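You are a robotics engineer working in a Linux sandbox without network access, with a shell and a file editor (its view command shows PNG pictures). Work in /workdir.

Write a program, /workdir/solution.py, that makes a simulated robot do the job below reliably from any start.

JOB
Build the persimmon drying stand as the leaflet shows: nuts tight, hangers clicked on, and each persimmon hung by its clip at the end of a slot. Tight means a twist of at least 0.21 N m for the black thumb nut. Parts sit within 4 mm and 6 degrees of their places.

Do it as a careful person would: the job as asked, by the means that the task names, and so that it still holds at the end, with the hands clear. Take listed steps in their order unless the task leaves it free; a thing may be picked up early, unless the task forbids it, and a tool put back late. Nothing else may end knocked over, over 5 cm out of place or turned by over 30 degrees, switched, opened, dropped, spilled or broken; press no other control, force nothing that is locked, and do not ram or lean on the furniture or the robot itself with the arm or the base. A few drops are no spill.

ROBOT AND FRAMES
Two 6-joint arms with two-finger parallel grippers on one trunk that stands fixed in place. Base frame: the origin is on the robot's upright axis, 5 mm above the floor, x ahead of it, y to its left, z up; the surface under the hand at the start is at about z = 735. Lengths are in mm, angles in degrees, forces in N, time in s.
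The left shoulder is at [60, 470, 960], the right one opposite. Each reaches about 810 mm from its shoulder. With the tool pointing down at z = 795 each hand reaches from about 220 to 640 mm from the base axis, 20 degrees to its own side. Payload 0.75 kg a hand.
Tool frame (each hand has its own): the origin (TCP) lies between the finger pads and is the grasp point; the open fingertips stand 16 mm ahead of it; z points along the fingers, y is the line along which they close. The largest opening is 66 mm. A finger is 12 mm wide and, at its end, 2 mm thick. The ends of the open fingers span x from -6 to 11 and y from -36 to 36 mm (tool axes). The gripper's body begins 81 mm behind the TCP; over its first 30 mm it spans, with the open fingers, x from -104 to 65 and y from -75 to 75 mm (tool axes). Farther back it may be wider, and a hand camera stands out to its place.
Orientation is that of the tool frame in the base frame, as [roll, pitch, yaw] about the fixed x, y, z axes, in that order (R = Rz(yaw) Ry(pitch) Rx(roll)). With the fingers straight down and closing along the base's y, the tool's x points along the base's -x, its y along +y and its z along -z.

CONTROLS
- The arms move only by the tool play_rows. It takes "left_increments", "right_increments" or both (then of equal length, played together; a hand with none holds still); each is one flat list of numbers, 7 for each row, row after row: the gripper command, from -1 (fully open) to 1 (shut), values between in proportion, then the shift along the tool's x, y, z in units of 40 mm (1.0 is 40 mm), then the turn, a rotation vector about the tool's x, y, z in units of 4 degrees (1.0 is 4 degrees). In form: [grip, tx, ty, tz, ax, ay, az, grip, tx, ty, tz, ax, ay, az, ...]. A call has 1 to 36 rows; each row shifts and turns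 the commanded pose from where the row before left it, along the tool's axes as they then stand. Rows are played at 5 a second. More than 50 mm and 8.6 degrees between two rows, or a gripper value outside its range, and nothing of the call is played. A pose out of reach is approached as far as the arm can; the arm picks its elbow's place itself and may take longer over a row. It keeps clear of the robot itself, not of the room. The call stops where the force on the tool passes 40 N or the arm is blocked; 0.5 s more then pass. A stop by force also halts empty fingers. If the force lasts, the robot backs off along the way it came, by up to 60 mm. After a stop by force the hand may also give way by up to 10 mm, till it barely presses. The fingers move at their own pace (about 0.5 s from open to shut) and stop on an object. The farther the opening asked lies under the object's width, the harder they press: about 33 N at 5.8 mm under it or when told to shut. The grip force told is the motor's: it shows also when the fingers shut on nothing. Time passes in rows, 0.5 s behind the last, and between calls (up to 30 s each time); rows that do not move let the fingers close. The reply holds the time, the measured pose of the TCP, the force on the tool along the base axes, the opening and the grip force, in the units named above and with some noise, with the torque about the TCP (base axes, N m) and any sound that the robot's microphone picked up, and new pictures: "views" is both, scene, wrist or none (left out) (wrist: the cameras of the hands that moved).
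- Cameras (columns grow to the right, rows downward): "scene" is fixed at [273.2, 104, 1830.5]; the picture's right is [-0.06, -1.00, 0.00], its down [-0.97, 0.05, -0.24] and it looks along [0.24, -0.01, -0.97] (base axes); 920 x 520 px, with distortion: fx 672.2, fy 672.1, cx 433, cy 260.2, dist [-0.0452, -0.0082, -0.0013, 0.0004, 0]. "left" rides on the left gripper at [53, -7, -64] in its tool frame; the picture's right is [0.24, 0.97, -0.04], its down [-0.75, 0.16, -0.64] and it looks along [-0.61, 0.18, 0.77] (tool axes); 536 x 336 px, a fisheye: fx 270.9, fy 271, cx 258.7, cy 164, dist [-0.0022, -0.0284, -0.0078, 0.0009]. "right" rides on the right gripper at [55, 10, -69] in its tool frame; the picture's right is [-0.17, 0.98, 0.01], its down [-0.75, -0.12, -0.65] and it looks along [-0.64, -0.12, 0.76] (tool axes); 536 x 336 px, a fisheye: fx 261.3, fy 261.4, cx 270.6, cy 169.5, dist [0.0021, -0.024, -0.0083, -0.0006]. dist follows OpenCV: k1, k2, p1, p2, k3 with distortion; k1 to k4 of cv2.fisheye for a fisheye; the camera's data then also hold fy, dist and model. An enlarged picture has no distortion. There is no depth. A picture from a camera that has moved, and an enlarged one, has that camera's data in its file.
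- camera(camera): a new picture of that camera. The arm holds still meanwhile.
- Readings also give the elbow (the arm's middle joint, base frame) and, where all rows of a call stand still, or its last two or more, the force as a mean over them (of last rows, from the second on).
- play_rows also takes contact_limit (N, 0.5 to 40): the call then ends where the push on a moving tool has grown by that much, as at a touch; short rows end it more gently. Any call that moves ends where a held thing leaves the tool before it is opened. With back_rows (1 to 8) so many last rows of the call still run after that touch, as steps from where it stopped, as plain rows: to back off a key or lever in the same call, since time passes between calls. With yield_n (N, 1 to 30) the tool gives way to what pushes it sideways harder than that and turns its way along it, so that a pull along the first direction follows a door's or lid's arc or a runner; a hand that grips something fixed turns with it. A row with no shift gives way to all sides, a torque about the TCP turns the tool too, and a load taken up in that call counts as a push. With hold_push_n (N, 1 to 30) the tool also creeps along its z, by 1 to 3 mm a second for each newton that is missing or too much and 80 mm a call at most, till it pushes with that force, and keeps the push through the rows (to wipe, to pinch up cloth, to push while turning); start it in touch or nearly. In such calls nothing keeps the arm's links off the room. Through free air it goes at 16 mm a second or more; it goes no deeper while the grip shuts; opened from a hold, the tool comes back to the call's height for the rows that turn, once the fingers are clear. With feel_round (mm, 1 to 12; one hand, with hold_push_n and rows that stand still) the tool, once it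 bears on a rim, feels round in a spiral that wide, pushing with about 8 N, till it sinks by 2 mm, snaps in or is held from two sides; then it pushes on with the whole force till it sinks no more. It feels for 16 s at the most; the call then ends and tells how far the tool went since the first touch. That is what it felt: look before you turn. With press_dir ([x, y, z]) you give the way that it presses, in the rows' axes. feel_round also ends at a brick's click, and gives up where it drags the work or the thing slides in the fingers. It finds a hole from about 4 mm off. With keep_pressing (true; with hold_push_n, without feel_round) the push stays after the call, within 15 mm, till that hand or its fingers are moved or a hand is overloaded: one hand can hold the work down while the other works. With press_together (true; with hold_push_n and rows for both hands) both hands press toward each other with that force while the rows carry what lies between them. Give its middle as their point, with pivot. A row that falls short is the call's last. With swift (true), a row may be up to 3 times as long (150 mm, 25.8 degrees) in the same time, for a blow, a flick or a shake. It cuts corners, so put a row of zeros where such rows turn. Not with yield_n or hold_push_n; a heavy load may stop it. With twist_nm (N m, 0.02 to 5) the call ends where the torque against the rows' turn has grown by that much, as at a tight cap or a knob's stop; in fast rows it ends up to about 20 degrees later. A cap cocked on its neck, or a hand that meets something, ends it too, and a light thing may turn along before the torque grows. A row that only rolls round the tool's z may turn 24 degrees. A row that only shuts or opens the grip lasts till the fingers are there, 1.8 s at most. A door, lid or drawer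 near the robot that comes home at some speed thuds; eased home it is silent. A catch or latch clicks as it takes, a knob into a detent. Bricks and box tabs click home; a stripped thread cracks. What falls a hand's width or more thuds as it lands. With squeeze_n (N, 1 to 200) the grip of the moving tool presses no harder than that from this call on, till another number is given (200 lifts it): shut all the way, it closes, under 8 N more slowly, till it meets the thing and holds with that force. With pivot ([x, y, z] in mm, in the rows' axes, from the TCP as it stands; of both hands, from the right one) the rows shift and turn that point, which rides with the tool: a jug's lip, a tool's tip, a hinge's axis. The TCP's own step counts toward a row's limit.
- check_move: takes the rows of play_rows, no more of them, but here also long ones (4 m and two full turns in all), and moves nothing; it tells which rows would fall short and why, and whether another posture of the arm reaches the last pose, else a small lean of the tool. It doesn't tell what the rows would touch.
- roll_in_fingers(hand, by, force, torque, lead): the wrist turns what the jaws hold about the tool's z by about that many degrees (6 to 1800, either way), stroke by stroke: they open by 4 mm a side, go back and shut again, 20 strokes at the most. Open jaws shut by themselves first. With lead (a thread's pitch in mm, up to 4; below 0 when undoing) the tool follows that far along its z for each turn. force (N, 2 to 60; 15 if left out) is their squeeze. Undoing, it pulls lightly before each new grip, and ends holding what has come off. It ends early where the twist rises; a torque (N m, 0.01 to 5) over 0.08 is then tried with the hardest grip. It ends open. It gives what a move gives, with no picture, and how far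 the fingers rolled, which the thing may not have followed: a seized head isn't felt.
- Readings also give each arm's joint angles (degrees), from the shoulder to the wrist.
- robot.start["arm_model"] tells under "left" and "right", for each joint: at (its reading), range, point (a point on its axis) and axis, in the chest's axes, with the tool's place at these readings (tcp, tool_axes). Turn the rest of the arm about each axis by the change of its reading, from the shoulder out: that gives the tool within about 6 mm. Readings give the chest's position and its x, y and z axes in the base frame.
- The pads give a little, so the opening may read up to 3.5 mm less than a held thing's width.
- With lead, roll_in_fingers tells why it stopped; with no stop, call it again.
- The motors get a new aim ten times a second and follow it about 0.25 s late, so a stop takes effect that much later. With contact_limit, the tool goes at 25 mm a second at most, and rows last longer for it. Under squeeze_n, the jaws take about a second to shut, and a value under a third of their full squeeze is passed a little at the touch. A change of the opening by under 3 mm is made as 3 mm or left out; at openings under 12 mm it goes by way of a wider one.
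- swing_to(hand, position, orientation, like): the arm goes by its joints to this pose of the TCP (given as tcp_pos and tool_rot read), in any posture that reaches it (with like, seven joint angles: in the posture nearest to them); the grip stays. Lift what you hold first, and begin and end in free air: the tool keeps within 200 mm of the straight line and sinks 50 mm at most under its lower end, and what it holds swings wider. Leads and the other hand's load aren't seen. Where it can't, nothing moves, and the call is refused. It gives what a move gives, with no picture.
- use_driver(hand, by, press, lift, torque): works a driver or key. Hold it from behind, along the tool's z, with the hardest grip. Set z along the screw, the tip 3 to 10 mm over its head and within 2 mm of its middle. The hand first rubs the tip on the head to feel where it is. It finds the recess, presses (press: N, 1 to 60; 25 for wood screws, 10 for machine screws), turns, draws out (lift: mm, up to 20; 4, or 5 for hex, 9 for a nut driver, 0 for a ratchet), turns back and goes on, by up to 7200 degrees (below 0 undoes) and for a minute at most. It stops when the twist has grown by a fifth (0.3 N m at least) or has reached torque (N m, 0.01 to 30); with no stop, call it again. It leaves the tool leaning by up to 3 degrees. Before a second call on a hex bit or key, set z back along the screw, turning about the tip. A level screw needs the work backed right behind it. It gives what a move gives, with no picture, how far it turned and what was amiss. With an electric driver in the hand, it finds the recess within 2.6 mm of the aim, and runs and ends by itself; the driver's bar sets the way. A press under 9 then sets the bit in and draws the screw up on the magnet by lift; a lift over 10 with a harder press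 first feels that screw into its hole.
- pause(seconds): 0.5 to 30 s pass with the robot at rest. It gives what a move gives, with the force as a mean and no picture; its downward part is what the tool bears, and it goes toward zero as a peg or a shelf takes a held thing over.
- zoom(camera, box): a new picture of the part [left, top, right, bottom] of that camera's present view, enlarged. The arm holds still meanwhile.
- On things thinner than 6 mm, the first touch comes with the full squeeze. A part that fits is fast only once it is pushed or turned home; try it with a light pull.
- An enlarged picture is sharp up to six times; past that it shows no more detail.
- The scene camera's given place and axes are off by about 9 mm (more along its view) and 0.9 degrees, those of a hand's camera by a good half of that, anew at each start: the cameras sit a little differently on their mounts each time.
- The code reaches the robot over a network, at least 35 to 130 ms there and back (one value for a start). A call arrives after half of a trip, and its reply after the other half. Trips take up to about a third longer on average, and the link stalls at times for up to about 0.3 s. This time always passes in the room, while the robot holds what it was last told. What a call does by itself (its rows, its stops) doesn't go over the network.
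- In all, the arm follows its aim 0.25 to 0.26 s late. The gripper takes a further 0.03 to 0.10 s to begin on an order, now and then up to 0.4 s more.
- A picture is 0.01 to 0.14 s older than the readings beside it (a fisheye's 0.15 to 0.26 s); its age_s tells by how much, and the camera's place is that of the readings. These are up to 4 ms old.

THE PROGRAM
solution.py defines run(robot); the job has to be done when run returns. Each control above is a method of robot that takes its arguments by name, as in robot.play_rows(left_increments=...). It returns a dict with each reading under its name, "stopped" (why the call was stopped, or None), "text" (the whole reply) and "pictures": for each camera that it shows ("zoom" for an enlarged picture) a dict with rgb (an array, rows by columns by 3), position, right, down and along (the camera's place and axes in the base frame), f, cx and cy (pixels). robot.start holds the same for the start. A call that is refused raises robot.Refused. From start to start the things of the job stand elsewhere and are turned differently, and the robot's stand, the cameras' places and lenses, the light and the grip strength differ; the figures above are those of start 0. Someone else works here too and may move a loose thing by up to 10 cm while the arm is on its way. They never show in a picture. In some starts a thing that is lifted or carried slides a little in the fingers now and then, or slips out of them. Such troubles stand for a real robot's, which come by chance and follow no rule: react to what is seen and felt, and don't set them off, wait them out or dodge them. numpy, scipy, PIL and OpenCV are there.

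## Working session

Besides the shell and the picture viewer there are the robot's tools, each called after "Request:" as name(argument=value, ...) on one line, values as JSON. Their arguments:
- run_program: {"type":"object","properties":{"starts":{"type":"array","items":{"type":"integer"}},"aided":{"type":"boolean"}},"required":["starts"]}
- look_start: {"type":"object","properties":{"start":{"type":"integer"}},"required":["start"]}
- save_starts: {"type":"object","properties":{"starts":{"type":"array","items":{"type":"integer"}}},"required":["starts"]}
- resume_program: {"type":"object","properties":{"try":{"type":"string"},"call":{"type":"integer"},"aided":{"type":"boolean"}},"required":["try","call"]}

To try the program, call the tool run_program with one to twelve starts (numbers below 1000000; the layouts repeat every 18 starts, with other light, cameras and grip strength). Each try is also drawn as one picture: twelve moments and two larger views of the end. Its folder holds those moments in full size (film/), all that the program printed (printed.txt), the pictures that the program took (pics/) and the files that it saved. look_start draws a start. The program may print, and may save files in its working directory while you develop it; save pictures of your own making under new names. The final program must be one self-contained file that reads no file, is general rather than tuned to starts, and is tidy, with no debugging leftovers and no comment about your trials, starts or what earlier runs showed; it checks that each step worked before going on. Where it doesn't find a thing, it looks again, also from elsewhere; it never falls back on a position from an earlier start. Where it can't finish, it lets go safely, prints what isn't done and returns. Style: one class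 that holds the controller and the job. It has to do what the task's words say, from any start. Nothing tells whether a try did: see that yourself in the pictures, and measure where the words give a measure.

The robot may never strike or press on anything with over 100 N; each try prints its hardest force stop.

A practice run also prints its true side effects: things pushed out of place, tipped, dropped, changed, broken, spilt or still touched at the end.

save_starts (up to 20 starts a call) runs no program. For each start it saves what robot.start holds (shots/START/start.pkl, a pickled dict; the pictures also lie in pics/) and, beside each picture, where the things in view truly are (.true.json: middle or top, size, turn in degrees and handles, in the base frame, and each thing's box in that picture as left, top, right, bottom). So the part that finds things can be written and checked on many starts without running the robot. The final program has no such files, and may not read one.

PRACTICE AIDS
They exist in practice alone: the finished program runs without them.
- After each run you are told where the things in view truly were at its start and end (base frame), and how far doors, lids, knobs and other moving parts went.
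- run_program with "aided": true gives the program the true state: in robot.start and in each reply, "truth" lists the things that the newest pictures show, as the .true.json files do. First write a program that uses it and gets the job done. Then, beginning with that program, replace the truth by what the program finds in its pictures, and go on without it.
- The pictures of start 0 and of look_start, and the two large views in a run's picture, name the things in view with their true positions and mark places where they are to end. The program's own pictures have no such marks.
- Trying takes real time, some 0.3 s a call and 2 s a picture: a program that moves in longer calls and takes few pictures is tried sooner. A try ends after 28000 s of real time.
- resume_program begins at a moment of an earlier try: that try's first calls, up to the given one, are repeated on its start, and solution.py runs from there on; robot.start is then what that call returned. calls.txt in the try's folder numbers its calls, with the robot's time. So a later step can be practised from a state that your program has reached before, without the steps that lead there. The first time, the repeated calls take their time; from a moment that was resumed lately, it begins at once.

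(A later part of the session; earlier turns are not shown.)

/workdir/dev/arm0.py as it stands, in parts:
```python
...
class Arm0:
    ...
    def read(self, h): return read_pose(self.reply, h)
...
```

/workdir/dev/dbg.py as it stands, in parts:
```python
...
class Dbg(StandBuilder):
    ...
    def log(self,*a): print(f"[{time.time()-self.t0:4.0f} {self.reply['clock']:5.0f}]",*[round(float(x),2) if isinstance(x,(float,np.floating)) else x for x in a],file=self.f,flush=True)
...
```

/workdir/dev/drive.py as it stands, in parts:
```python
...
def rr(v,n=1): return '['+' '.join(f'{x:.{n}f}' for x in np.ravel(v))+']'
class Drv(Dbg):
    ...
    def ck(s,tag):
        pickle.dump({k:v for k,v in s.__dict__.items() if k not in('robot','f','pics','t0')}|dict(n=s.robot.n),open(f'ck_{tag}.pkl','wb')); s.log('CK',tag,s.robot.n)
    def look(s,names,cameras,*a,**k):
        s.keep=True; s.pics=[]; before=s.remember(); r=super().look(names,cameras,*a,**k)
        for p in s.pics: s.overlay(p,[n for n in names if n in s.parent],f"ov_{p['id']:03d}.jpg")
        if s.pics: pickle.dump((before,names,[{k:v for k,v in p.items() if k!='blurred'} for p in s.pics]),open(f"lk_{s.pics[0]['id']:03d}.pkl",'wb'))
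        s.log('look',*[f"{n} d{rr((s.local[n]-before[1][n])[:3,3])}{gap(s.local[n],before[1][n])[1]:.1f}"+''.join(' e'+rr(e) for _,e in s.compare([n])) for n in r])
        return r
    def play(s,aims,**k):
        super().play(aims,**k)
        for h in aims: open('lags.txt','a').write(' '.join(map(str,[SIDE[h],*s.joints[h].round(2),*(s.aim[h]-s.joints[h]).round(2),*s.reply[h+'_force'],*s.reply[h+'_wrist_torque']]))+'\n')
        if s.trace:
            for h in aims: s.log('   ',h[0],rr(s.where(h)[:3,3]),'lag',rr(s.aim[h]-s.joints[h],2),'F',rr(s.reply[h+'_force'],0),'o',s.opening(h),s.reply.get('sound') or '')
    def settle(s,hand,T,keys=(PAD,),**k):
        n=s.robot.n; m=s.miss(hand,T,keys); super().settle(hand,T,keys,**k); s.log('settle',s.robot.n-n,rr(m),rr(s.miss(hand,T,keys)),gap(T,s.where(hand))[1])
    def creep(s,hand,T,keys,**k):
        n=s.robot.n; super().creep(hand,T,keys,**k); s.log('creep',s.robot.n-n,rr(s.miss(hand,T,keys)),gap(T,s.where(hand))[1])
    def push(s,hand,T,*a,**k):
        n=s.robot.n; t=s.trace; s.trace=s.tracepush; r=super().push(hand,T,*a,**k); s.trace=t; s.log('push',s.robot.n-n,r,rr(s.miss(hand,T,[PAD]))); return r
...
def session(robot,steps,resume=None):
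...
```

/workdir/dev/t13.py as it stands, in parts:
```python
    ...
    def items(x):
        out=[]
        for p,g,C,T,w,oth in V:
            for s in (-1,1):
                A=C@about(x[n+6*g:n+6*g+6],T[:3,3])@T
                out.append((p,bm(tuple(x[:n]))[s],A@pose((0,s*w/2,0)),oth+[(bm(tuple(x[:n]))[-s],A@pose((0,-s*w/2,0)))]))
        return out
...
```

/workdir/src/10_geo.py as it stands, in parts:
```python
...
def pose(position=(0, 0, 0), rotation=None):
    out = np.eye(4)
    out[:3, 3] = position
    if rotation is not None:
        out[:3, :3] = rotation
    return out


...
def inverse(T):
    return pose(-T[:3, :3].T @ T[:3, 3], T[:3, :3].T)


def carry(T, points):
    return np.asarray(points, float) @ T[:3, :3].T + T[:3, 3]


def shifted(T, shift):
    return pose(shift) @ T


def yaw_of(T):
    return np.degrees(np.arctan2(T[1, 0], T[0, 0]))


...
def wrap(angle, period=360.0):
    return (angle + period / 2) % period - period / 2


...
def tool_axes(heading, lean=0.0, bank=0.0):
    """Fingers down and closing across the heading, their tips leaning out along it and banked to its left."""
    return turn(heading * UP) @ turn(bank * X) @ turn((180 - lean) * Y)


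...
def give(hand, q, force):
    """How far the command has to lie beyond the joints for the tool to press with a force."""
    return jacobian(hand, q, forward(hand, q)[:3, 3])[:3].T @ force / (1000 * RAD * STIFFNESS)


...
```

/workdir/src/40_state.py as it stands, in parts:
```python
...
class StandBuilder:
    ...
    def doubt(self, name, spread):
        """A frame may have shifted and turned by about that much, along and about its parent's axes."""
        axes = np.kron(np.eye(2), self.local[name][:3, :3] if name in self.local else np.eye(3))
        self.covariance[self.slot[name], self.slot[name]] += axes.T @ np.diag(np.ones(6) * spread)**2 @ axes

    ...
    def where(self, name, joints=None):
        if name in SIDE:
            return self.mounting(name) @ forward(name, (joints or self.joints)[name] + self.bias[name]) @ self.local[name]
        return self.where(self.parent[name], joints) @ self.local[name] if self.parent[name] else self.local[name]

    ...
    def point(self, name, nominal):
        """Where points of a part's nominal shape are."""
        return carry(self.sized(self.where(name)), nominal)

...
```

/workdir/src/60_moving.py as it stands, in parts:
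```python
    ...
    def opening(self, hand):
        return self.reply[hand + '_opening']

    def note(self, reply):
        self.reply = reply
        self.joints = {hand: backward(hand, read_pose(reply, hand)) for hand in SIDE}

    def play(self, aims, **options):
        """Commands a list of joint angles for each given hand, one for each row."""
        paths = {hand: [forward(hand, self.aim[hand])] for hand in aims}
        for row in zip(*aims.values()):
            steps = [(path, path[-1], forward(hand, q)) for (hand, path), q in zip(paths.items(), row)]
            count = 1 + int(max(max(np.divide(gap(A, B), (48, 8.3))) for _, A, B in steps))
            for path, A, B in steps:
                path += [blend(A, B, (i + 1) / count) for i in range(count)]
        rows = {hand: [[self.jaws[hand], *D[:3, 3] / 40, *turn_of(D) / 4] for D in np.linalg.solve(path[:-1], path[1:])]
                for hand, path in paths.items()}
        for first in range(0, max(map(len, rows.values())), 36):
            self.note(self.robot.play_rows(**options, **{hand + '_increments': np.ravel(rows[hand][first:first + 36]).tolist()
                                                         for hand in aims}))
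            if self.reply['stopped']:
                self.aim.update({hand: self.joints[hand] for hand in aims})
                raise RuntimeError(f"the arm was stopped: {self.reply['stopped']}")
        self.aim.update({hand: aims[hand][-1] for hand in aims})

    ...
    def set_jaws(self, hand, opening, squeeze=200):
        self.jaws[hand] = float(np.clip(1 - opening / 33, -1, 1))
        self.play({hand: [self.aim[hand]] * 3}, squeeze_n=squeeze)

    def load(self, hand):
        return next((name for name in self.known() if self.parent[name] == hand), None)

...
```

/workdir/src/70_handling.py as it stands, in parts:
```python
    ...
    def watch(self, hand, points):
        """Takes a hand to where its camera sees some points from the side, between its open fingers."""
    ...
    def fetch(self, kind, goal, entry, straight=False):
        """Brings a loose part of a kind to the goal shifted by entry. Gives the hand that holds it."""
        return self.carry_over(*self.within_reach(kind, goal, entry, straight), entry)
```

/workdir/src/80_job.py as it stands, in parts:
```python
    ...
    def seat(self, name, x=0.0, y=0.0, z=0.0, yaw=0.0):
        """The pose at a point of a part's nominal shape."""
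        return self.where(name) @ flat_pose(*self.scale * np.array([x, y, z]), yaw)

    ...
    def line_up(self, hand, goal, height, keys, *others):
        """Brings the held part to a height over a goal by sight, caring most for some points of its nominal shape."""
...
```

View /workdir/start0/pics/000_scene.png

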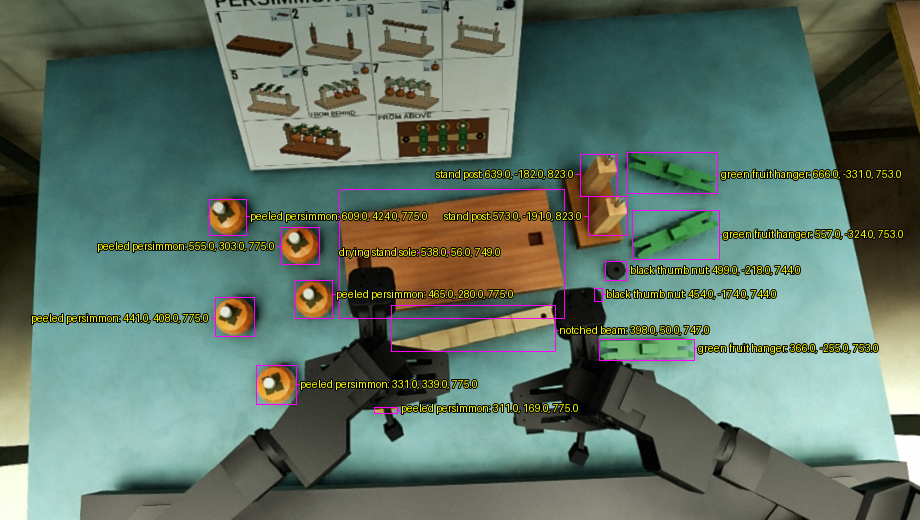

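```bash
cd /workdir; cat > solution.py <<'EOF'
import sys; sys.path.insert(0,'/workdir/dev')
from drive import *
def steps(B):
    self=B; side=-1
    post = self.fitted['post', side]
    def goal():
        return self.seat(post, z=POST_TOP + BEAM_TOP)
    depth = self.scale * (STUD - BEAM_TOP)
    hand = self.fetch('nut', goal(), (depth + 20) * UP, straight=True)
    name = self.load(hand)
    self.watch(OTHER[hand], self.point(post, STUD_TOP*UP))
    T = self.line_up(hand, goal, depth + 1.5, [(0,0,0)], post, 'beam')
    B.ck('over')
    B.tracepush=True
    self.push(hand, shifted(T, (depth - 4)*UP), 3)
    self.look([name,post,'beam'],[*SIDE],self.point(name,(0,0,0)),30)
    B.ck('on')
    for i in range(4):
        r=B.robot.roll_in_fingers(hand=hand,by=720,lead=1.25,torque=0.3); B.note(r); B.log(r['text']); B.log(rr(B.where(hand)[:3,3]),rr(T[:3,3]))
        self.look([post,'beam'],[*SIDE],self.point(post,STUD_TOP*UP),30)
def run(robot): session(robot,steps,('023_start0','beam'))
EOF
```

```text
(no output)
```

Request:
resume_program(try="023_start0", call=323, aided=true)

```text
start 0: the program ran to its end; ended at 890 s after 45 calls; force stops 0; side effects: the hand isn't clear of ps nut; picture: runs/024_start0/film.png
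truly, at the start (base frame, mm): drying stand sole middle [538.0, 56.0, 749.0], turned -84.0 degrees; notched beam middle [398.0, 50.0, 747.0], turned -79.0 degrees; stand post middle [573.0, -191.0, 823.0], turned 97.0 degrees; stand post middle [639.0, -182.0, 823.0], turned -85.0 degrees; peeled persimmon middle [311.0, 169.0, 775.0], turned -62.0 degrees; peeled persimmon middle [465.0, 280.0, 775.0], turned -94.0 degrees; peeled persimmon middle [555.0, 303.0, 775.0], turned -99.0 degrees; peeled persimmon middle [331.0, 339.0, 775.0], turned -117.0 degrees; peeled persimmon middle [441.0, 408.0, 775.0], turned -70.0 degrees; peeled persimmon middle [609.0, 424.0, 775.0], turned -100.0 degrees; black thumb nut middle [454.0, -174.0, 744.0], turned -118.0 degrees; black thumb nut middle [499.0, -218.0, 744.0], turned -41.0 degrees; green fruit hanger middle [366.0, -255.0, 753.0], turned 0.0 degrees; green fruit hanger middle [557.0, -324.0, 753.0], turned 21.0 degrees; green fruit hanger middle [666.0, -331.0, 753.0], turned -20.0 degrees
truly, at the end (base frame, mm): drying stand sole middle [354.0, 9.0, 749.0], turned -91.0 degrees; notched beam middle [354.0, 9.0, 885.0], turned -91.0 degrees; stand post middle [352.0, -133.0, 823.0], turned -92.0 degrees; stand post middle [356.0, 151.0, 823.0], turned -1.0 degrees; peeled persimmon middle [265.0, 250.0, 775.0], turned -106.0 degrees; peeled persimmon middle [465.0, 280.0, 775.0], turned -94.0 degrees; peeled persimmon middle [555.0, 303.0, 775.0], turned -99.0 degrees; peeled persimmon middle [331.0, 339.0, 775.0], turned -117.0 degrees; peeled persimmon middle [441.0, 408.0, 775.0], turned -70.0 degrees; peeled persimmon middle [609.0, 424.0, 775.0], turned -100.0 degrees; black thumb nut middle [490.0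, 77.0, 744.0], turned 169.0 degrees; black thumb nut middle [352.0, -133.0, 910.0], turned 152.0 degrees; green fruit hanger middle [369.0, -299.0, 753.0], turned 0.0 degrees; green fruit hanger middle [557.0, -324.0, 753.0], turned 21.0 degrees; green fruit hanger middle [666.0, -331.0, 753.0], turned -20.0 degrees; post block middle [605.0, -187.0, 749.0], turned -83.0 degrees
```

```bash
cd /workdir; cut -c1-330 runs/024_start0/log.txt | grep -v '^\(left_\|chest\)'
```

```text
[   0   574] PICK nut 2 right lean 0 w 29.95
nut 2@79r:0.77 [   7   588] look nut 2 d[0.0 -0.4 0.0]0.0 e[2.4 -2.3 0.2 -0.7 0.0]
[  12   596] settle 7 [-1.5 1.2 -5.0] [0.5 0.6 0.6] 0.24
nut 2@80r:0.82 [  17   600] look nut 2 d[0.6 -0.1 -0.2]0.4 e[2.1 -2.6 0.5 -0.4 0.2]
[  17   600] held 28.6 [0.0 -0.1 -0.9] [-0.3 0.0 -0.5]
nut 2@81r:0.92 post 2@81r:0.00 beam@81r:0.83 [  35   618] look nut 2 d[0.1 0.0 -0.1]0.3 e[2.8 -0.8 1.8 -1.0 0.3] beam d[-0.0 -0.0 -0.1]0.0 e[3.5 -1.5 0.2 -0.2 0.1]
nut 2@82r,83l:0.91 post 2@82r,83l:0.68 beam@82r,83l:0.88 [  39   621] look nut 2 d[-0.1 -0.1 0.5]0.3 e[2.8 -1.2 1.0 -0.5 0.4] post 2 d[0.0 0.0 -0.1]0.0 e[3.0 -1.5 1.2 -0.9 0.0] beam d[-0.1 -0.0 0.0]0.1 e[3.6 -1.2 0.2 -0.2 0.1]
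[  44   625] creep 4 [0.5 -0.3 0.2] 0.27
[  44   625] CK over 350
[  46   626]     r [355.0 -134.3 928.9] lag [0.20 -0.10 -0.07 -0.30 -0.36 0.23] F [4 4 11] o 28.4 
[  47   626]     r [355.3 -133.9 928.9] lag [0.21 -0.00 -0.05 -0.33 -0.25 0.15] F [3 4 13] o 28.4 
[  48   627]     r [355.2 -134.0 928.8] lag [0.20 0.40 -0.03 -0.29 -0.03 0.12] F [2 2 15] o 28.4 
[  50   628]     r [355.0 -133.9 928.8] lag [0.02 -0.04 -0.41 0.08 0.00 0.02] F [2 2 12] o 28.4 
[  50   628] push 4 3.85 [-0.3 -0.7 -3.8]
nut 2@84l,85r:0.88 post 2@84l,85r:0.77 beam@84l,85r:0.89 [  52   628] look nut 2 d[0.1 0.0 -0.1]0.3 e[3.0 -0.9 0.7 -0.9 0.2] post 2 d[0.0 0.0 -0.0]0.0 e[3.0 -1.4 1.2 -0.9 0.0] beam d[-0.1 0.0 0.0]0.0 e[3.7 -1.2 0.3 -0.2 0.1]
[  52   628] CK on 356
[ 104   696] clock: 696.5
right_tcp_pos: [356.9, -136.5, 917.1]
right_tool_rot: [-179.7, 1.0, 79.4]
right_force: [1.8, 4.4, 2.8]
right_mean force: [2.81, 3.57, 3.35]
right_wrist_torque: [-0.15, 0.24, -0.02]
right_opening: 65.6
right_grip_force: 0.0
right_joint angles: [48.4, 21.9, 0.0, 87.5, -0.3, 71.6, 149.1]
right_elbow: [171.1, -344.8, 1215.9]
fingers rolled: 229.0
strokes: 5
[ 104   696] [357.7 -135.4 920.8] [354.8 -134.5 919.3]
post 2@86l,87r:0.92 beam@86l,87r:0.74 [ 106   696] look post 2 d[0.0 -0.0 0.1]0.1 e[2.8 -1.7 1.4 0.2 0.1] beam d[-0.1 0.0 -0.0]0.1 e[4.1 -1.6 0.4 -0.2 0.2]
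[ 165   761] clock: 761.4
right_tcp_pos: [354.1, -134.4, 922.7]
right_tool_rot: [-179.6, 1.8, 81.6]
right_force: [-2.0, -1.9, -0.6]
right_mean force: [-1.96, -1.94, 0.16]
right_wrist_torque: [-0.12, 0.0, 0.02]
right_opening: 44.8
right_grip_force: 0.0
right_joint angles: [49.1, 22.0, 0.0, 86.2, -0.6, 73.5, 147.6]
right_elbow: [169.9, -343.9, 1215.9]
fingers rolled: 421.0
strokes: 7
[ 165   761] [355.5 -133.0 925.7] [354.8 -134.5 919.3]
post 2@88l,89r:0.86 beam@88l,89r:0.69 [ 167   761] look post 2 d[-0.0 -0.0 -0.0]0.0 e[2.9 -1.5 1.3 0.2 0.1] beam d[0.1 0.0 -0.0]0.0 e[4.2 -1.3 0.3 -0.1 0.2]
[ 210   825] clock: 824.7
right_tcp_pos: [356.6, -134.8, 921.1]
right_tool_rot: [-179.7, 1.7, 82.1]
right_force: [3.5, 2.8, 2.7]
right_mean force: [2.72, 3.52, 2.89]
right_wrist_torque: [-0.08, 0.14, 0.03]
right_opening: 65.6
right_grip_force: 0.0
right_joint angles: [48.8, 22.2, 0.0, 86.2, -0.7, 73.2, 146.9]
right_elbow: [171.0, -343.0, 1215.0]
fingers rolled: 180.0
strokes: 3
[ 210   825] [357.6 -133.9 924.5] [354.8 -134.5 919.3]
post 2@90l,91r:0.89 beam@90l,91r:0.84 [ 212   825] look post 2 d[0.0 0.0 -0.0]0.0 e[2.9 -1.5 1.3 1.2 0.1] beam d[-0.0 -0.0 -0.0]0.0 e[4.2 -1.3 0.3 -0.2 0.2]
[ 257   890] clock: 889.7
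right_tcp_pos: [355.9, -135.5, 910.5]
right_tool_rot: [179.6, 1.4, 80.1]
right_force: [4.1, 4.3, 0.8]
right_mean force: [3.5, 3.69, 0.52]
right_wrist_torque: [0.02, 0.04, -0.01]
right_opening: 65.6
right_grip_force: 0.1
right_joint angles: [49.0, 22.3, 0.0, 88.2, -1.0, 70.5, 149.1]
right_elbow: [171.0, -343.0, 1215.0]
fingers rolled: 244.0
strokes: 3
[ 257   890] [356.9 -134.5 914.1] [354.8 -134.5 919.3]
post 2@92l,93r:0.00 beam@92l,93r:0.67 [ 259   890] look beam d[-0.0 -0.0 -0.0]0.0 e[4.2 -1.3 0.3 -0.2 0.2]
[ 259   890] CK end 368
```

```bash
cd /workdir; tools/ov 024 3 500 82 83 84 85 86 87 88 89 90 91 92 93; grep -A26 'clock: 696' runs/024_start0/log.txt | cut -c1-200; tail -15 runs/024_start0/calls.txt | cut -c1-300
```

```text
[ 104   696] clock: 696.5
left_tcp_pos: [199.6, -41.6, 956.4]
left_tool_rot: [176.7, 35.2, 144.2]
left_force: [-0.7, 9.4, -0.2]
left_mean force: [-0.58, 8.98, -0.17]
left_wrist_torque: [0.2, 0.04, 0.13]
left_opening: 65.6
left_grip_force: 0.0
left_joint angles: [85.0, 22.7, 0.0, 85.7, -35.2, 55.1, 66.6]
left_elbow: [74.9, 300.1, 1213.8]
right_tcp_pos: [356.9, -136.5, 917.1]
right_tool_rot: [-179.7, 1.0, 79.4]
right_force: [1.8, 4.4, 2.8]
right_mean force: [2.81, 3.57, 3.35]
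right_wrist_torque: [-0.15, 0.24, -0.02]
right_opening: 65.6
right_grip_force: 0.0
right_joint angles: [48.4, 21.9, 0.0, 87.5, -0.3, 71.6, 149.1]
right_elbow: [171.1, -344.8, 1215.9]
chest position: [-0.0, 0.1, 960.0]
chest axes: [[1.0, 0.0, 0.0], [0.0, 1.0, 0.0], [0.0, 0.0, 1.0]]
fingers rolled: 229.0
strokes: 5
[ 104   696] [357.7 -135.4 920.8] [354.8 -134.5 919.3]
post 2@86l,87r:0.92 beam@86l,87r:0.74 [ 106   696] look post 2 d[0.0 -0.0 0.1]0.1 e[2.8 -1.7 1.4 0.2 0.1] beam d[-0.1 0.0 -0.0]0.1 e[4.1 -1.6 0.4 -0.2 0.2]
[ 165   761] clock: 761.4
left_tcp_pos: [199.5, -41.8, 956.5]
354 627.9 s play_rows
355 628.0 s zoom
356 628.1 s zoom
357 696.5 s roll_in_fingers
358 696.6 s zoom
359 696.7 s zoom
360 761.4 s roll_in_fingers
361 761.5 s zoom
362 761.7 s zoom
363 824.7 s roll_in_fingers
364 824.8 s zoom
365 824.9 s zoom
366 889.7 s roll_in_fingers
367 889.8 s zoom
368 889.9 s zoom
```

View /workdir/tmp/a.jpg

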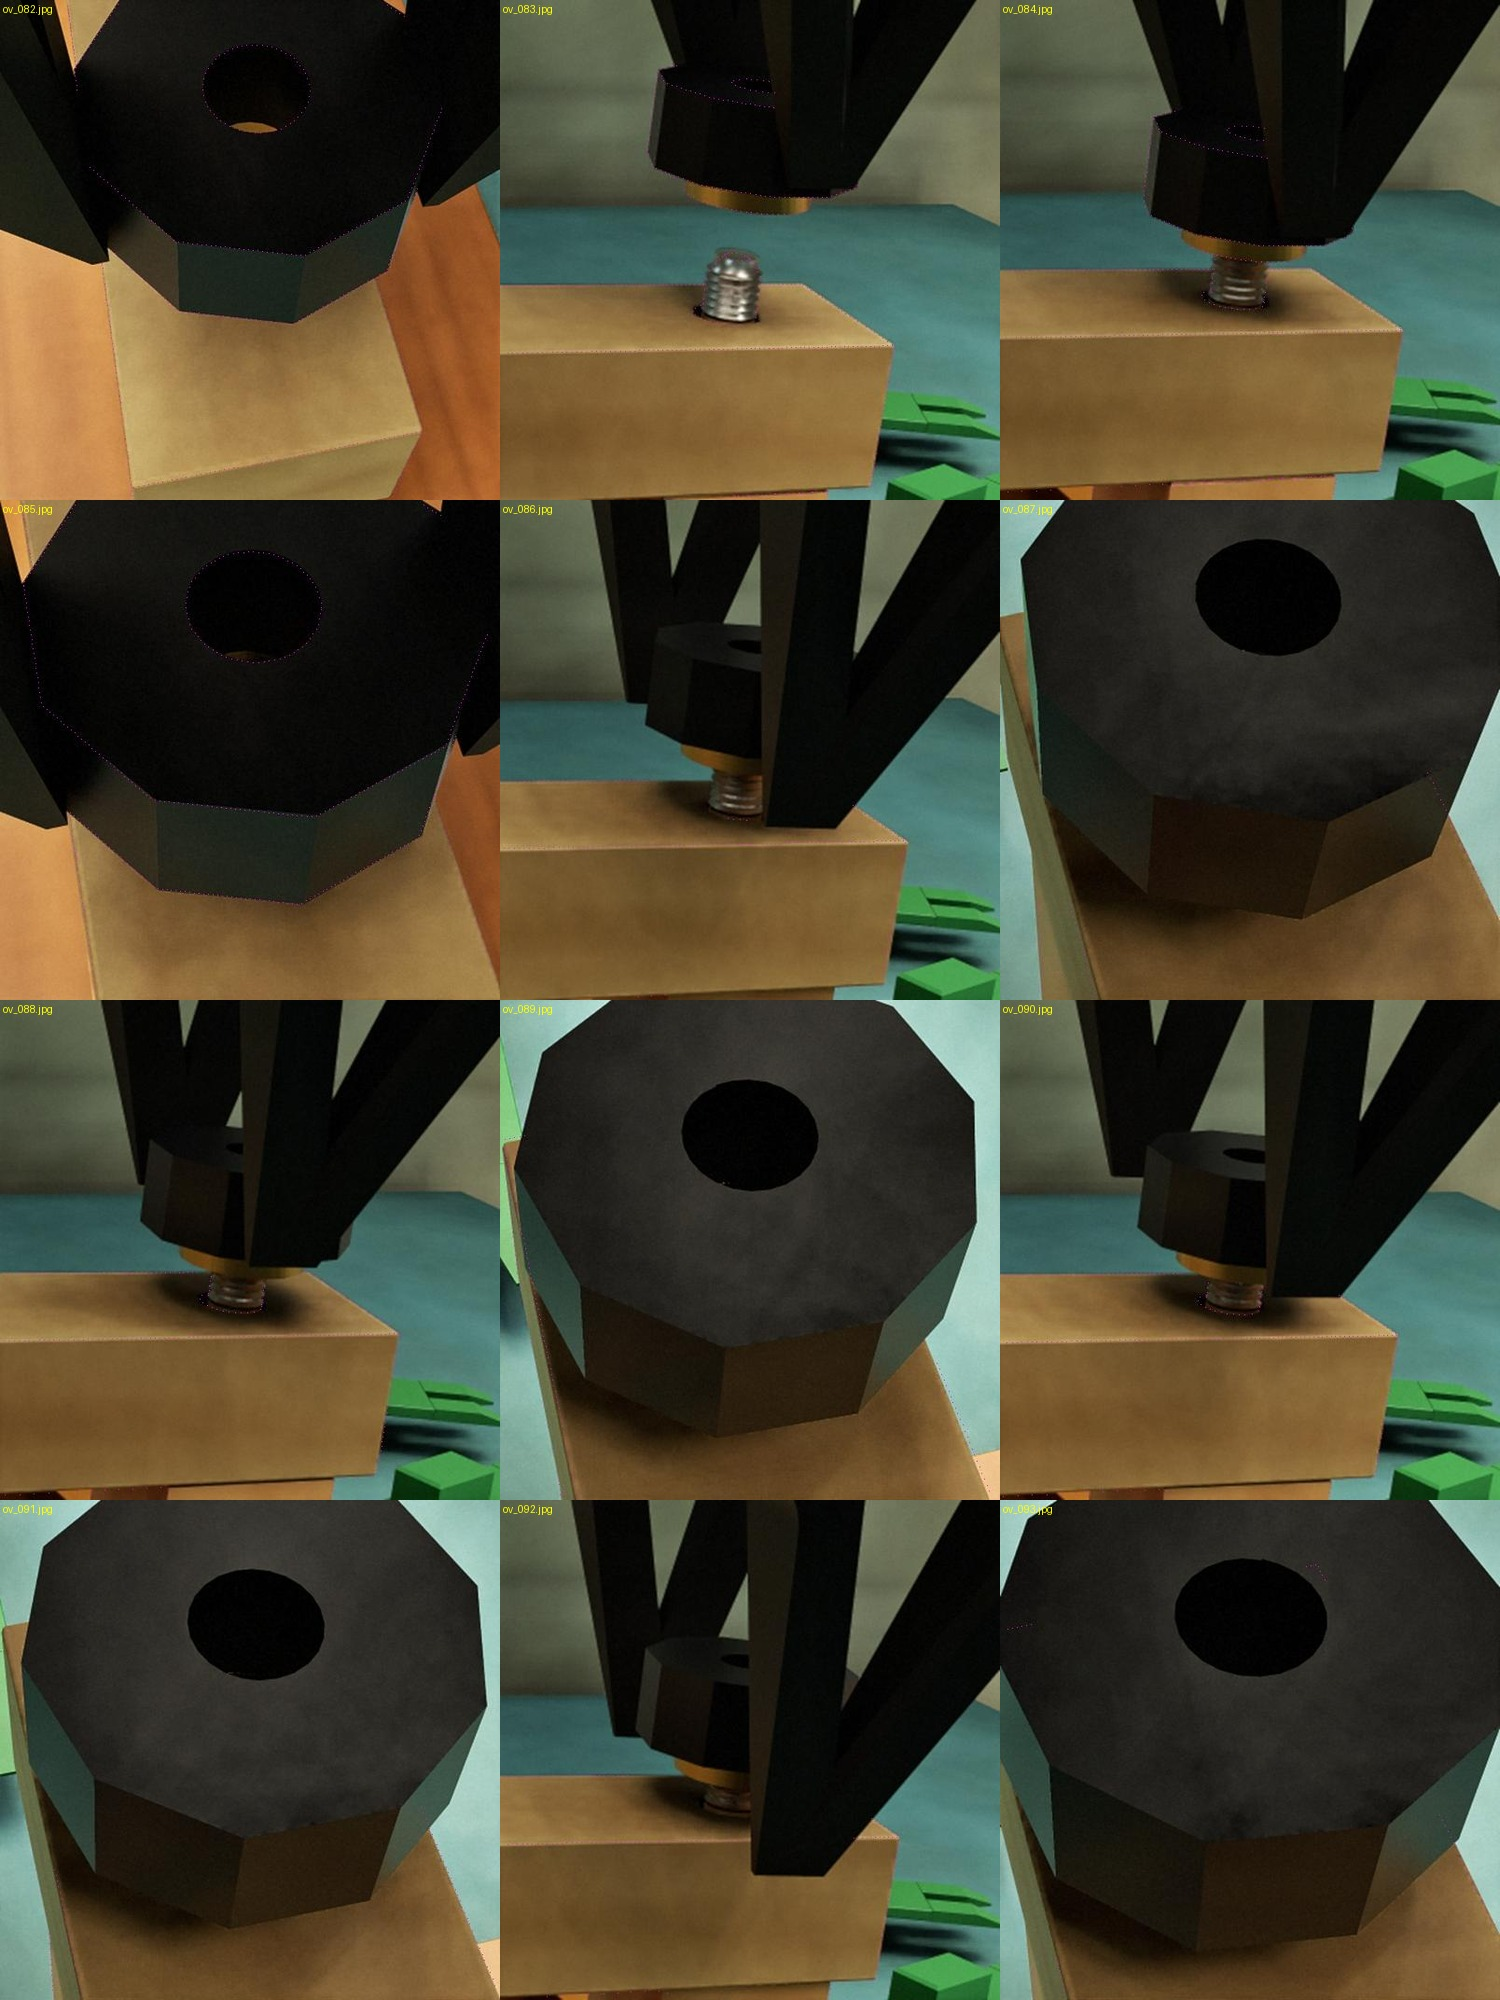

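```bash
cd /workdir; python3 - <<'EOF'
import sys; sys.path.insert(0,'dev')
from drive import *
d=pickle.load(open('runs/024_start0/ck_end.pkl','rb'))
print({k:v for k,v in d['reply'].items() if k not in('text','truth','pictures') and not k.startswith(('left','right','chest'))})
for t in d['truth']:
    if 'nut' in t['name']: print(t)
EOF
cat > solution.py <<'EOF'
import sys; sys.path.insert(0,'/workdir/dev')
from drive import *
def steps(B):
    self=B; side=-1; hand='right'; name=self.load(hand)
    post = self.fitted['post', side]
    def show(tag):
        B.robot.zoom(camera='left',box=[200,100,340,200]) if tag else 0
        t=[t for t in B.truth if 'nut' in t['name'] and t['centre'][2]>800]
        B.log(tag,rr(B.where(hand)[:3,3]),'q6',B.joints[hand][5],'lag',rr(B.aim[hand]-B.joints[hand],2),'F',rr(B.reply[hand+'_force'],0),'M',B.reply[hand+'_wrist_torque'],'o',B.opening(hand),B.reply[hand+'_grip_force'],B.reply.get('sound') or '',*([t[0]['centre'],t[0]['yaw'],t[0]['tilt']] if t and tag else []))
    def roll(to,step=20,**k):
        d=to-B.aim[hand][5]; n=int(abs(d)/step)+1
        r=B.robot.play_rows(**{hand+'_increments':[B.jaws[hand],0,0,0,0,0,d/n/4]*n},**k); B.note(r)
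        B.aim[hand]=np.r_[B.aim[hand][:5],to]
        if r['stopped']: B.log('STOP',r['stopped']); B.aim[hand]=B.joints[hand]
        return r['stopped']
    show('start')
    roll(-160); show('back')
    base=B.aim[hand].copy()
    B.play({hand:[base+give(hand,B.joints[hand],-4*UP)]}); show('press')
    for a in (-88,-16,56,128,164): roll(a); show('turn')
    B.play({hand:[np.r_[base[:5],164]]})
    for k in range(6):
        B.set_jaws(hand,42); show('open')
        roll(-160)
        if k==0: self.put(name,post,inverse(self.where(post))@self.where(name),1.0)
        self.doubt(name,[0.3,0.3,1.5,3,3,8]); self.doubt('sole',ON_TABLE)
        self.look([name,post,'beam'],[*SIDE],self.point(name,(0,0,0)),30)
        h=self.local[name][2,3]-self.scale*(POST_TOP+BEAM_TOP)
        c=carry(self.where(post),self.local[name][2,3]*UP+(10.5*self.scale+PAD[2]-0.6)*UP)
        off=wrap(yaw_of(self.where(name))-yaw_of(self.where(hand))-90,36)
        T=pose(c,tool_axes(yaw_of(self.where(hand))+180+off-36*(off>4)))
        B.log('h',h,'off',off)
        self.settle(hand,T,[PAD*UP],0.8)
        B.ck(f's{k}')
        B.set_jaws(hand,0,10); show('grip')
        a=B.aim[hand][5]
        while a<150:
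            a=min(a+(108 if h>2.5 else 36),164); roll(a); show('turn')
            if abs(B.reply[hand+'_wrist_torque'][2])>0.15: return
def run(robot): session(robot,steps,('024_start0','on'))
EOF
```

```text
{'stopped': None, 'clock': 889.7, 'fingers rolled': 244.0, 'strokes': 3}
{'name': 'black thumb nut', 'centre': [490.0, 77.0, 744.0], 'size': [32.0, 32.0, 17.0], 'yaw': 169.0, 'tilt': 0, 'foot_top_z': [735.0, 752.0]}
{'name': 'black thumb nut', 'centre': [352.0, -133.0, 910.0], 'size': [32.0, 32.0, 17.0], 'yaw': 152.0, 'tilt': 0, 'foot_top_z': [902.0, 919.0]}
```

Request:
resume_program(try="024_start0", call=356, aided=true)

```text
start 0: the program ran to its end; ended at 645 s after 21 calls; force stops 0; side effects: the hand isn't clear of ps nut; picture: runs/025_start0/film.png
truly, at the start (base frame, mm): drying stand sole middle [538.0, 56.0, 749.0], turned -84.0 degrees; notched beam middle [398.0, 50.0, 747.0], turned -79.0 degrees; stand post middle [573.0, -191.0, 823.0], turned 97.0 degrees; stand post middle [639.0, -182.0, 823.0], turned -85.0 degrees; peeled persimmon middle [311.0, 169.0, 775.0], turned -62.0 degrees; peeled persimmon middle [465.0, 280.0, 775.0], turned -94.0 degrees; peeled persimmon middle [555.0, 303.0, 775.0], turned -99.0 degrees; peeled persimmon middle [331.0, 339.0, 775.0], turned -117.0 degrees; peeled persimmon middle [441.0, 408.0, 775.0], turned -70.0 degrees; peeled persimmon middle [609.0, 424.0, 775.0], turned -100.0 degrees; black thumb nut middle [454.0, -174.0, 744.0], turned -118.0 degrees; black thumb nut middle [499.0, -218.0, 744.0], turned -41.0 degrees; green fruit hanger middle [366.0, -255.0, 753.0], turned 0.0 degrees; green fruit hanger middle [557.0, -324.0, 753.0], turned 21.0 degrees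; green fruit hanger middle [666.0, -331.0, 753.0], turned -20.0 degrees
truly, at the end (base frame, mm): drying stand sole middle [337.0, 13.0, 749.0], turned -97.0 degrees; notched beam middle [338.0, 13.0, 885.0], turned -97.0 degrees; stand post middle [319.0, -129.0, 823.0], turned -97.0 degrees; stand post middle [355.0, 153.0, 823.0], turned -7.0 degrees; peeled persimmon middle [265.0, 250.0, 775.0], turned -106.0 degrees; peeled persimmon middle [465.0, 280.0, 775.0], turned -94.0 degrees; peeled persimmon middle [555.0, 303.0, 775.0], turned -99.0 degrees; peeled persimmon middle [331.0, 339.0, 775.0], turned -117.0 degrees; peeled persimmon middle [441.0, 408.0, 775.0], turned -70.0 degrees; peeled persimmon middle [609.0, 424.0, 775.0], turned -100.0 degrees; black thumb nut middle [490.0, 77.0, 744.0], turned 169.0 degrees; black thumb nut middle [319.0, -129.0, 914.0], turned 164.0 degrees; green fruit hanger middle [369.0, -299.0, 753.0], turned 0.0 degrees; green fruit hanger middle [557.0, -324.0, 753.0], turned 21.0 degrees; green fruit hanger middle [666.0, -331.0, 753.0], turned -20.0 degrees; post block middle [605.0, -187.0, 749.0], turned -83.0 degrees
```

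```bash
cd /workdir; cut -c1-220 runs/025_start0/log.txt
```

```text
[   1   628] start [354.8 -134.0 928.7] q6 -34.85 lag [0.02 -0.04 -0.41 0.08 0.00 0.02] F [2 2 12] M [-0.24, 0.33, 0.0] o 28.4 32.6  [352.0, -133.0, 914.0] 108.0 0
[   4   630] STOP stopped in row 6 (right hand): the held thing left the tool; the commanded pose is now the measured one
[   5   630] back [360.7 -136.9 928.1] q6 -128.04 lag [0.00 0.00 0.00 0.00 0.00 0.00] F [-1 -2 -2] M [0.15, -0.18, 0.02] o 0.0 26.0  [337.0, -127.0, 915.0] 100.0 3
[   6   631] press [361.6 -137.8 928.2] q6 -127.99 lag [0.10 0.40 0.29 0.17 -0.03 -0.05] F [5 3 3] M [-0.07, 0.17, -0.04] o 0.0 26.0  [338.0, -127.0, 915.0] 100.0 3
[   8   633] turn [361.5 -138.7 928.2] q6 -88.44 lag [0.14 0.39 0.31 0.22 -0.16 0.44] F [1 -1 2] M [0.07, -0.02, -0.01] o 0.0 25.8  [339.0, -126.0, 915.0] 100.0 2
[  11   634] turn [360.4 -139.3 928.2] q6 -16.64 lag [0.19 0.42 0.26 0.09 -0.36 0.64] F [-1 -1 2] M [-0.06, 0.06, 0.01] o 0.0 25.6  [339.0, -126.0, 915.0] 122.0 2
[  14   636] turn [363.1 -141.1 928.1] q6 55.27 lag [0.46 0.43 0.23 0.54 -0.26 0.73] F [2 -3 2] M [0.17, -0.08, 0.03] o 0.0 25.7  [339.0, -124.0, 915.0] 150.0 3
[  16   637] turn [363.0 -140.6 927.7] q6 127.08 lag [0.51 0.44 0.15 0.26 -0.17 0.92] F [5 1 4] M [-0.18, 0.15, -0.03] o 0.0 26.0  [337.0, -125.0, 915.0] -155.0 3
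[  18   638] turn [360.6 -138.4 927.4] q6 163.3 lag [0.15 0.43 0.08 0.07 -0.09 0.70] F [1 0 2] M [-0.18, 0.05, 0.0] o 0.0 26.1  [339.0, -126.0, 915.0] -131.0 2
[  22   641] open [360.3 -138.0 927.7] q6 163.76 lag [0.09 0.03 -0.13 0.05 -0.18 0.24] F [-1 -3 0] M [0.01, 0.03, 0.03] o 41.6 0.0  [315.0, -128.0, 914.0] -123.0 1
nut 2@86l,87r:0.00 post 2@86l,87r:0.00 beam@86l,87r:0.00 [  28   645] look
[  28   645] h 9.68 off 1.02
[  28   645] Traceback (most recent call last):
  File "/workdir/dev/drive.py", line 45, in session
    try: steps(B)
         ~~~~~^^^
  File "solution.py", line 33, in steps
    self.settle(hand,T,[PAD*UP],0.8)
    ~~~~~~~~~~~^^^^^^^^^^^^^^^^^^^^^
TypeError: Drv.settle() takes from 3 to 4 positional arguments but 5 were given

[  28   645] CK end 377
```

```bash
cd /workdir; sed -i 's/def settle(s,hand,T,keys=(PAD,),\*\*k):/def settle(s,hand,T,keys=(PAD,),*a,**k):/; s/super().settle(hand,T,keys,\*\*k)/super().settle(hand,T,keys,*a,**k)/; s/def creep(s,hand,T,keys,\*\*k)/def creep(s,hand,T,keys,*a,**k)/; s/super().creep(hand,T,keys,\*\*k)/super().creep(hand,T,keys,*a,**k)/' dev/drive.py
python3 - <<'EOF'
s=open('solution.py').read()
i=s.index("    show('start')")
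s=s[:i]+'''    show('start')
    a=B.aim[hand][5]
    for k in range(12):
        a+=8; roll(a,4); show('fw')
        if k%4==3: self.look([post,'beam'],[*SIDE],self.point(name,(0,0,0)),40)
    for k in range(3):
        a+=30; roll(a,10); show('fw')
    self.look([post,'beam'],[*SIDE],self.point(name,(0,0,0)),40)
def run(robot): session(robot,steps,('024_start0','on'))
'''
open('solution.py','w').write(s)
EOF
```

```text
(no output)
```

Request:
resume_program(try="024_start0", call=356, aided=true)

```text
start 0: the program ran to its end; ended at 650 s after 39 calls; force stops 0; side effects: ps nut is still touched; picture: runs/026_start0/film.png
truly, at the start (base frame, mm): drying stand sole middle [538.0, 56.0, 749.0], turned -84.0 degrees; notched beam middle [398.0, 50.0, 747.0], turned -79.0 degrees; stand post middle [573.0, -191.0, 823.0], turned 97.0 degrees; stand post middle [639.0, -182.0, 823.0], turned -85.0 degrees; peeled persimmon middle [311.0, 169.0, 775.0], turned -62.0 degrees; peeled persimmon middle [465.0, 280.0, 775.0], turned -94.0 degrees; peeled persimmon middle [555.0, 303.0, 775.0], turned -99.0 degrees; peeled persimmon middle [331.0, 339.0, 775.0], turned -117.0 degrees; peeled persimmon middle [441.0, 408.0, 775.0], turned -70.0 degrees; peeled persimmon middle [609.0, 424.0, 775.0], turned -100.0 degrees; black thumb nut middle [454.0, -174.0, 744.0], turned -118.0 degrees; black thumb nut middle [499.0, -218.0, 744.0], turned -41.0 degrees; green fruit hanger middle [366.0, -255.0, 753.0], turned 0.0 degrees; green fruit hanger middle [557.0, -324.0, 753.0], turned 21.0 degrees; green fruit hanger middle [666.0, -331.0, 753.0], turned -20.0 degrees
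truly, at the end (base frame, mm): drying stand sole middle [354.0, 9.0, 749.0], turned -91.0 degrees; notched beam middle [355.0, 9.0, 885.0], turned -91.0 degrees; stand post middle [352.0, -133.0, 823.0], turned -92.0 degrees; stand post middle [356.0, 151.0, 823.0], turned -1.0 degrees; peeled persimmon middle [265.0, 250.0, 775.0], turned -106.0 degrees; peeled persimmon middle [465.0, 280.0, 775.0], turned -94.0 degrees; peeled persimmon middle [555.0, 303.0, 775.0], turned -99.0 degrees; peeled persimmon middle [331.0, 339.0, 775.0], turned -117.0 degrees; peeled persimmon middle [441.0, 408.0, 775.0], turned -70.0 degrees; peeled persimmon middle [609.0, 424.0, 775.0], turned -100.0 degrees; black thumb nut middle [490.0, 77.0, 744.0], turned 169.0 degrees; black thumb nut middle [353.0, -133.0, 914.0], turned -76.0 degrees; green fruit hanger middle [369.0, -299.0, 753.0], turned 0.0 degrees; green fruit hanger middle [557.0, -324.0, 753.0], turned 21.0 degrees; green fruit hanger middle [666.0, -331.0, 753.0], turned -20.0 degrees; post block middle [605.0, -187.0, 749.0], turned -83.0 degrees
```

```bash
cd /workdir; cut -c1-220 runs/026_start0/log.txt;  tools/ov 026 4 380 86 87 88 89 90 91 92 93
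```

```text
[   1   628] start [354.8 -134.0 928.7] q6 -34.85 lag [0.02 -0.04 -0.41 0.08 0.00 0.02] F [2 2 12] M [-0.24, 0.33, 0.0] o 28.4 32.6  [352.0, -133.0, 914.0] 108.0 0
[   4   630] fw [354.8 -134.0 928.8] q6 -27.36 lag [0.02 -0.04 -0.38 0.06 -0.03 0.53] F [-0 1 8] M [-0.12, 0.21, 0.03] o 28.4 32.8  [352.0, -133.0, 914.0] 101.0 0
[   6   631] fw [354.8 -134.0 928.8] q6 -19.28 lag [-0.01 -0.05 -0.37 0.18 -0.03 0.46] F [-1 -1 6] M [-0.09, 0.14, 0.05] o 28.4 32.9  [352.0, -133.0, 914.0] 93.0 0
[   8   632] fw [355.1 -134.0 928.8] q6 -10.89 lag [0.01 -0.05 -0.38 0.20 0.01 0.07] F [1 -0 6] M [-0.18, 0.23, 0.0] o 28.4 32.4  [352.0, -133.0, 914.0] 84.0 0
[  11   634] fw [355.1 -134.1 928.8] q6 -3.32 lag [0.04 -0.02 -0.42 0.18 0.07 0.50] F [-1 -1 2] M [-0.08, -0.09, 0.05] o 28.4 33.4  [352.0, -133.0, 914.0] 77.0 0
post 2@86l,87r:0.86 beam@86l,87r:0.88 [  12   634] look post 2 d[0.0 0.0 0.0]0.0 e[3.1 -1.4 1.3 0.0 0.0] beam d[-0.1 0.0 -0.0]0.0 e[3.8 -1.3 0.3 -0.2 0.1]
[  15   635] fw [355.3 -134.0 928.4] q6 4.96 lag [0.06 -0.07 -0.33 0.19 -0.04 0.22] F [-0 -2 2] M [-0.06, -0.21, 0.09] o 28.4 32.6  [353.0, -133.0, 914.0] 69.0 0
[  17   637] fw [355.6 -134.2 928.4] q6 12.56 lag [0.09 -0.06 -0.36 0.24 0.02 0.62] F [-1 -1 2] M [-0.06, -0.18, 0.03] o 28.4 33.2  [353.0, -133.0, 914.0] 61.0 0
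[  20   638] fw [355.8 -134.3 928.4] q6 20.6 lag [0.14 -0.09 -0.31 0.21 -0.06 0.58] F [-1 -1 3] M [-0.09, -0.16, 0.04] o 28.4 32.7  [353.0, -133.0, 914.0] 53.0 0
[  23   639] fw [355.8 -134.3 928.3] q6 28.74 lag [0.12 -0.07 -0.36 0.25 0.01 0.44] F [-3 -5 3] M [-0.05, -0.23, 0.03] o 28.4 33.3  [353.0, -133.0, 914.0] 45.0 0
post 2@88l,89r:0.84 beam@88l,89r:0.89 [  24   639] look post 2 d[0.0 0.0 0.0]0.0 e[3.3 -1.5 1.3 -0.0 0.0] beam d[-0.0 0.0 -0.0]0.0 e[4.0 -1.5 0.3 -0.2 0.1]
[  27   641] fw [355.5 -134.3 928.1] q6 36.58 lag [0.16 -0.04 -0.41 0.20 0.04 0.59] F [-2 -5 3] M [-0.11, -0.2, 0.03] o 28.4 32.7  [353.0, -133.0, 914.0] 37.0 0
[  30   642] fw [355.6 -134.2 928.0] q6 44.62 lag [0.14 -0.09 -0.35 0.26 -0.02 0.56] F [-0 -3 2] M [-0.12, -0.18, 0.02] o 28.4 32.8  [353.0, -133.0, 914.0] 29.0 0
[  32   644] fw [355.5 -134.2 928.0] q6 52.84 lag [0.13 -0.06 -0.39 0.28 -0.01 0.34] F [-3 -6 3] M [-0.05, -0.22, 0.04] o 28.4 32.7  [353.0, -133.0, 914.0] 21.0 0
[  34   645] fw [355.6 -134.3 928.0] q6 60.6 lag [0.15 -0.08 -0.36 0.25 -0.07 0.57] F [-3 -5 3] M [-0.11, -0.2, 0.09] o 28.4 33.0  [353.0, -133.0, 914.0] 13.0 0
post 2@90l,91r:0.81 beam@90l,91r:0.87 [  36   645] look post 2 d[0.0 0.0 0.0]0.1 e[3.4 -1.5 1.3 -0.1 0.0] beam d[-0.0 0.0 -0.0]0.0 e[4.1 -1.5 0.3 -0.2 0.1]
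[  38   647] fw [355.7 -134.4 927.8] q6 90.6 lag [0.15 -0.12 -0.34 0.28 -0.13 0.58] F [2 3 8] M [-0.53, 0.33, 0.07] o 28.4 33.2  [353.0, -133.0, 914.0] -17.0 0
[  41   648] fw [355.8 -134.3 927.6] q6 120.91 lag [0.13 -0.13 -0.37 0.29 -0.13 0.27] F [2 3 8] M [-0.46, 0.28, 0.0] o 28.4 32.6  [353.0, -133.0, 914.0] -47.0 0
[  44   650] fw [356.1 -134.0 927.4] q6 150.81 lag [0.12 -0.11 -0.43 0.26 0.03 0.37] F [2 2 7] M [-0.37, 0.28, 0.07] o 28.4 32.7  [353.0, -133.0, 914.0] -76.0 0
post 2@92l,93r:0.83 beam@92l,93r:0.87 [  45   650] look post 2 d[0.0 0.0 -0.0]0.1 e[3.4 -1.5 1.3 0.8 0.0] beam d[-0.0 -0.0 -0.0]0.0 e[4.3 -1.5 0.2 -0.3 0.1]
[  45   650] CK end 395
```

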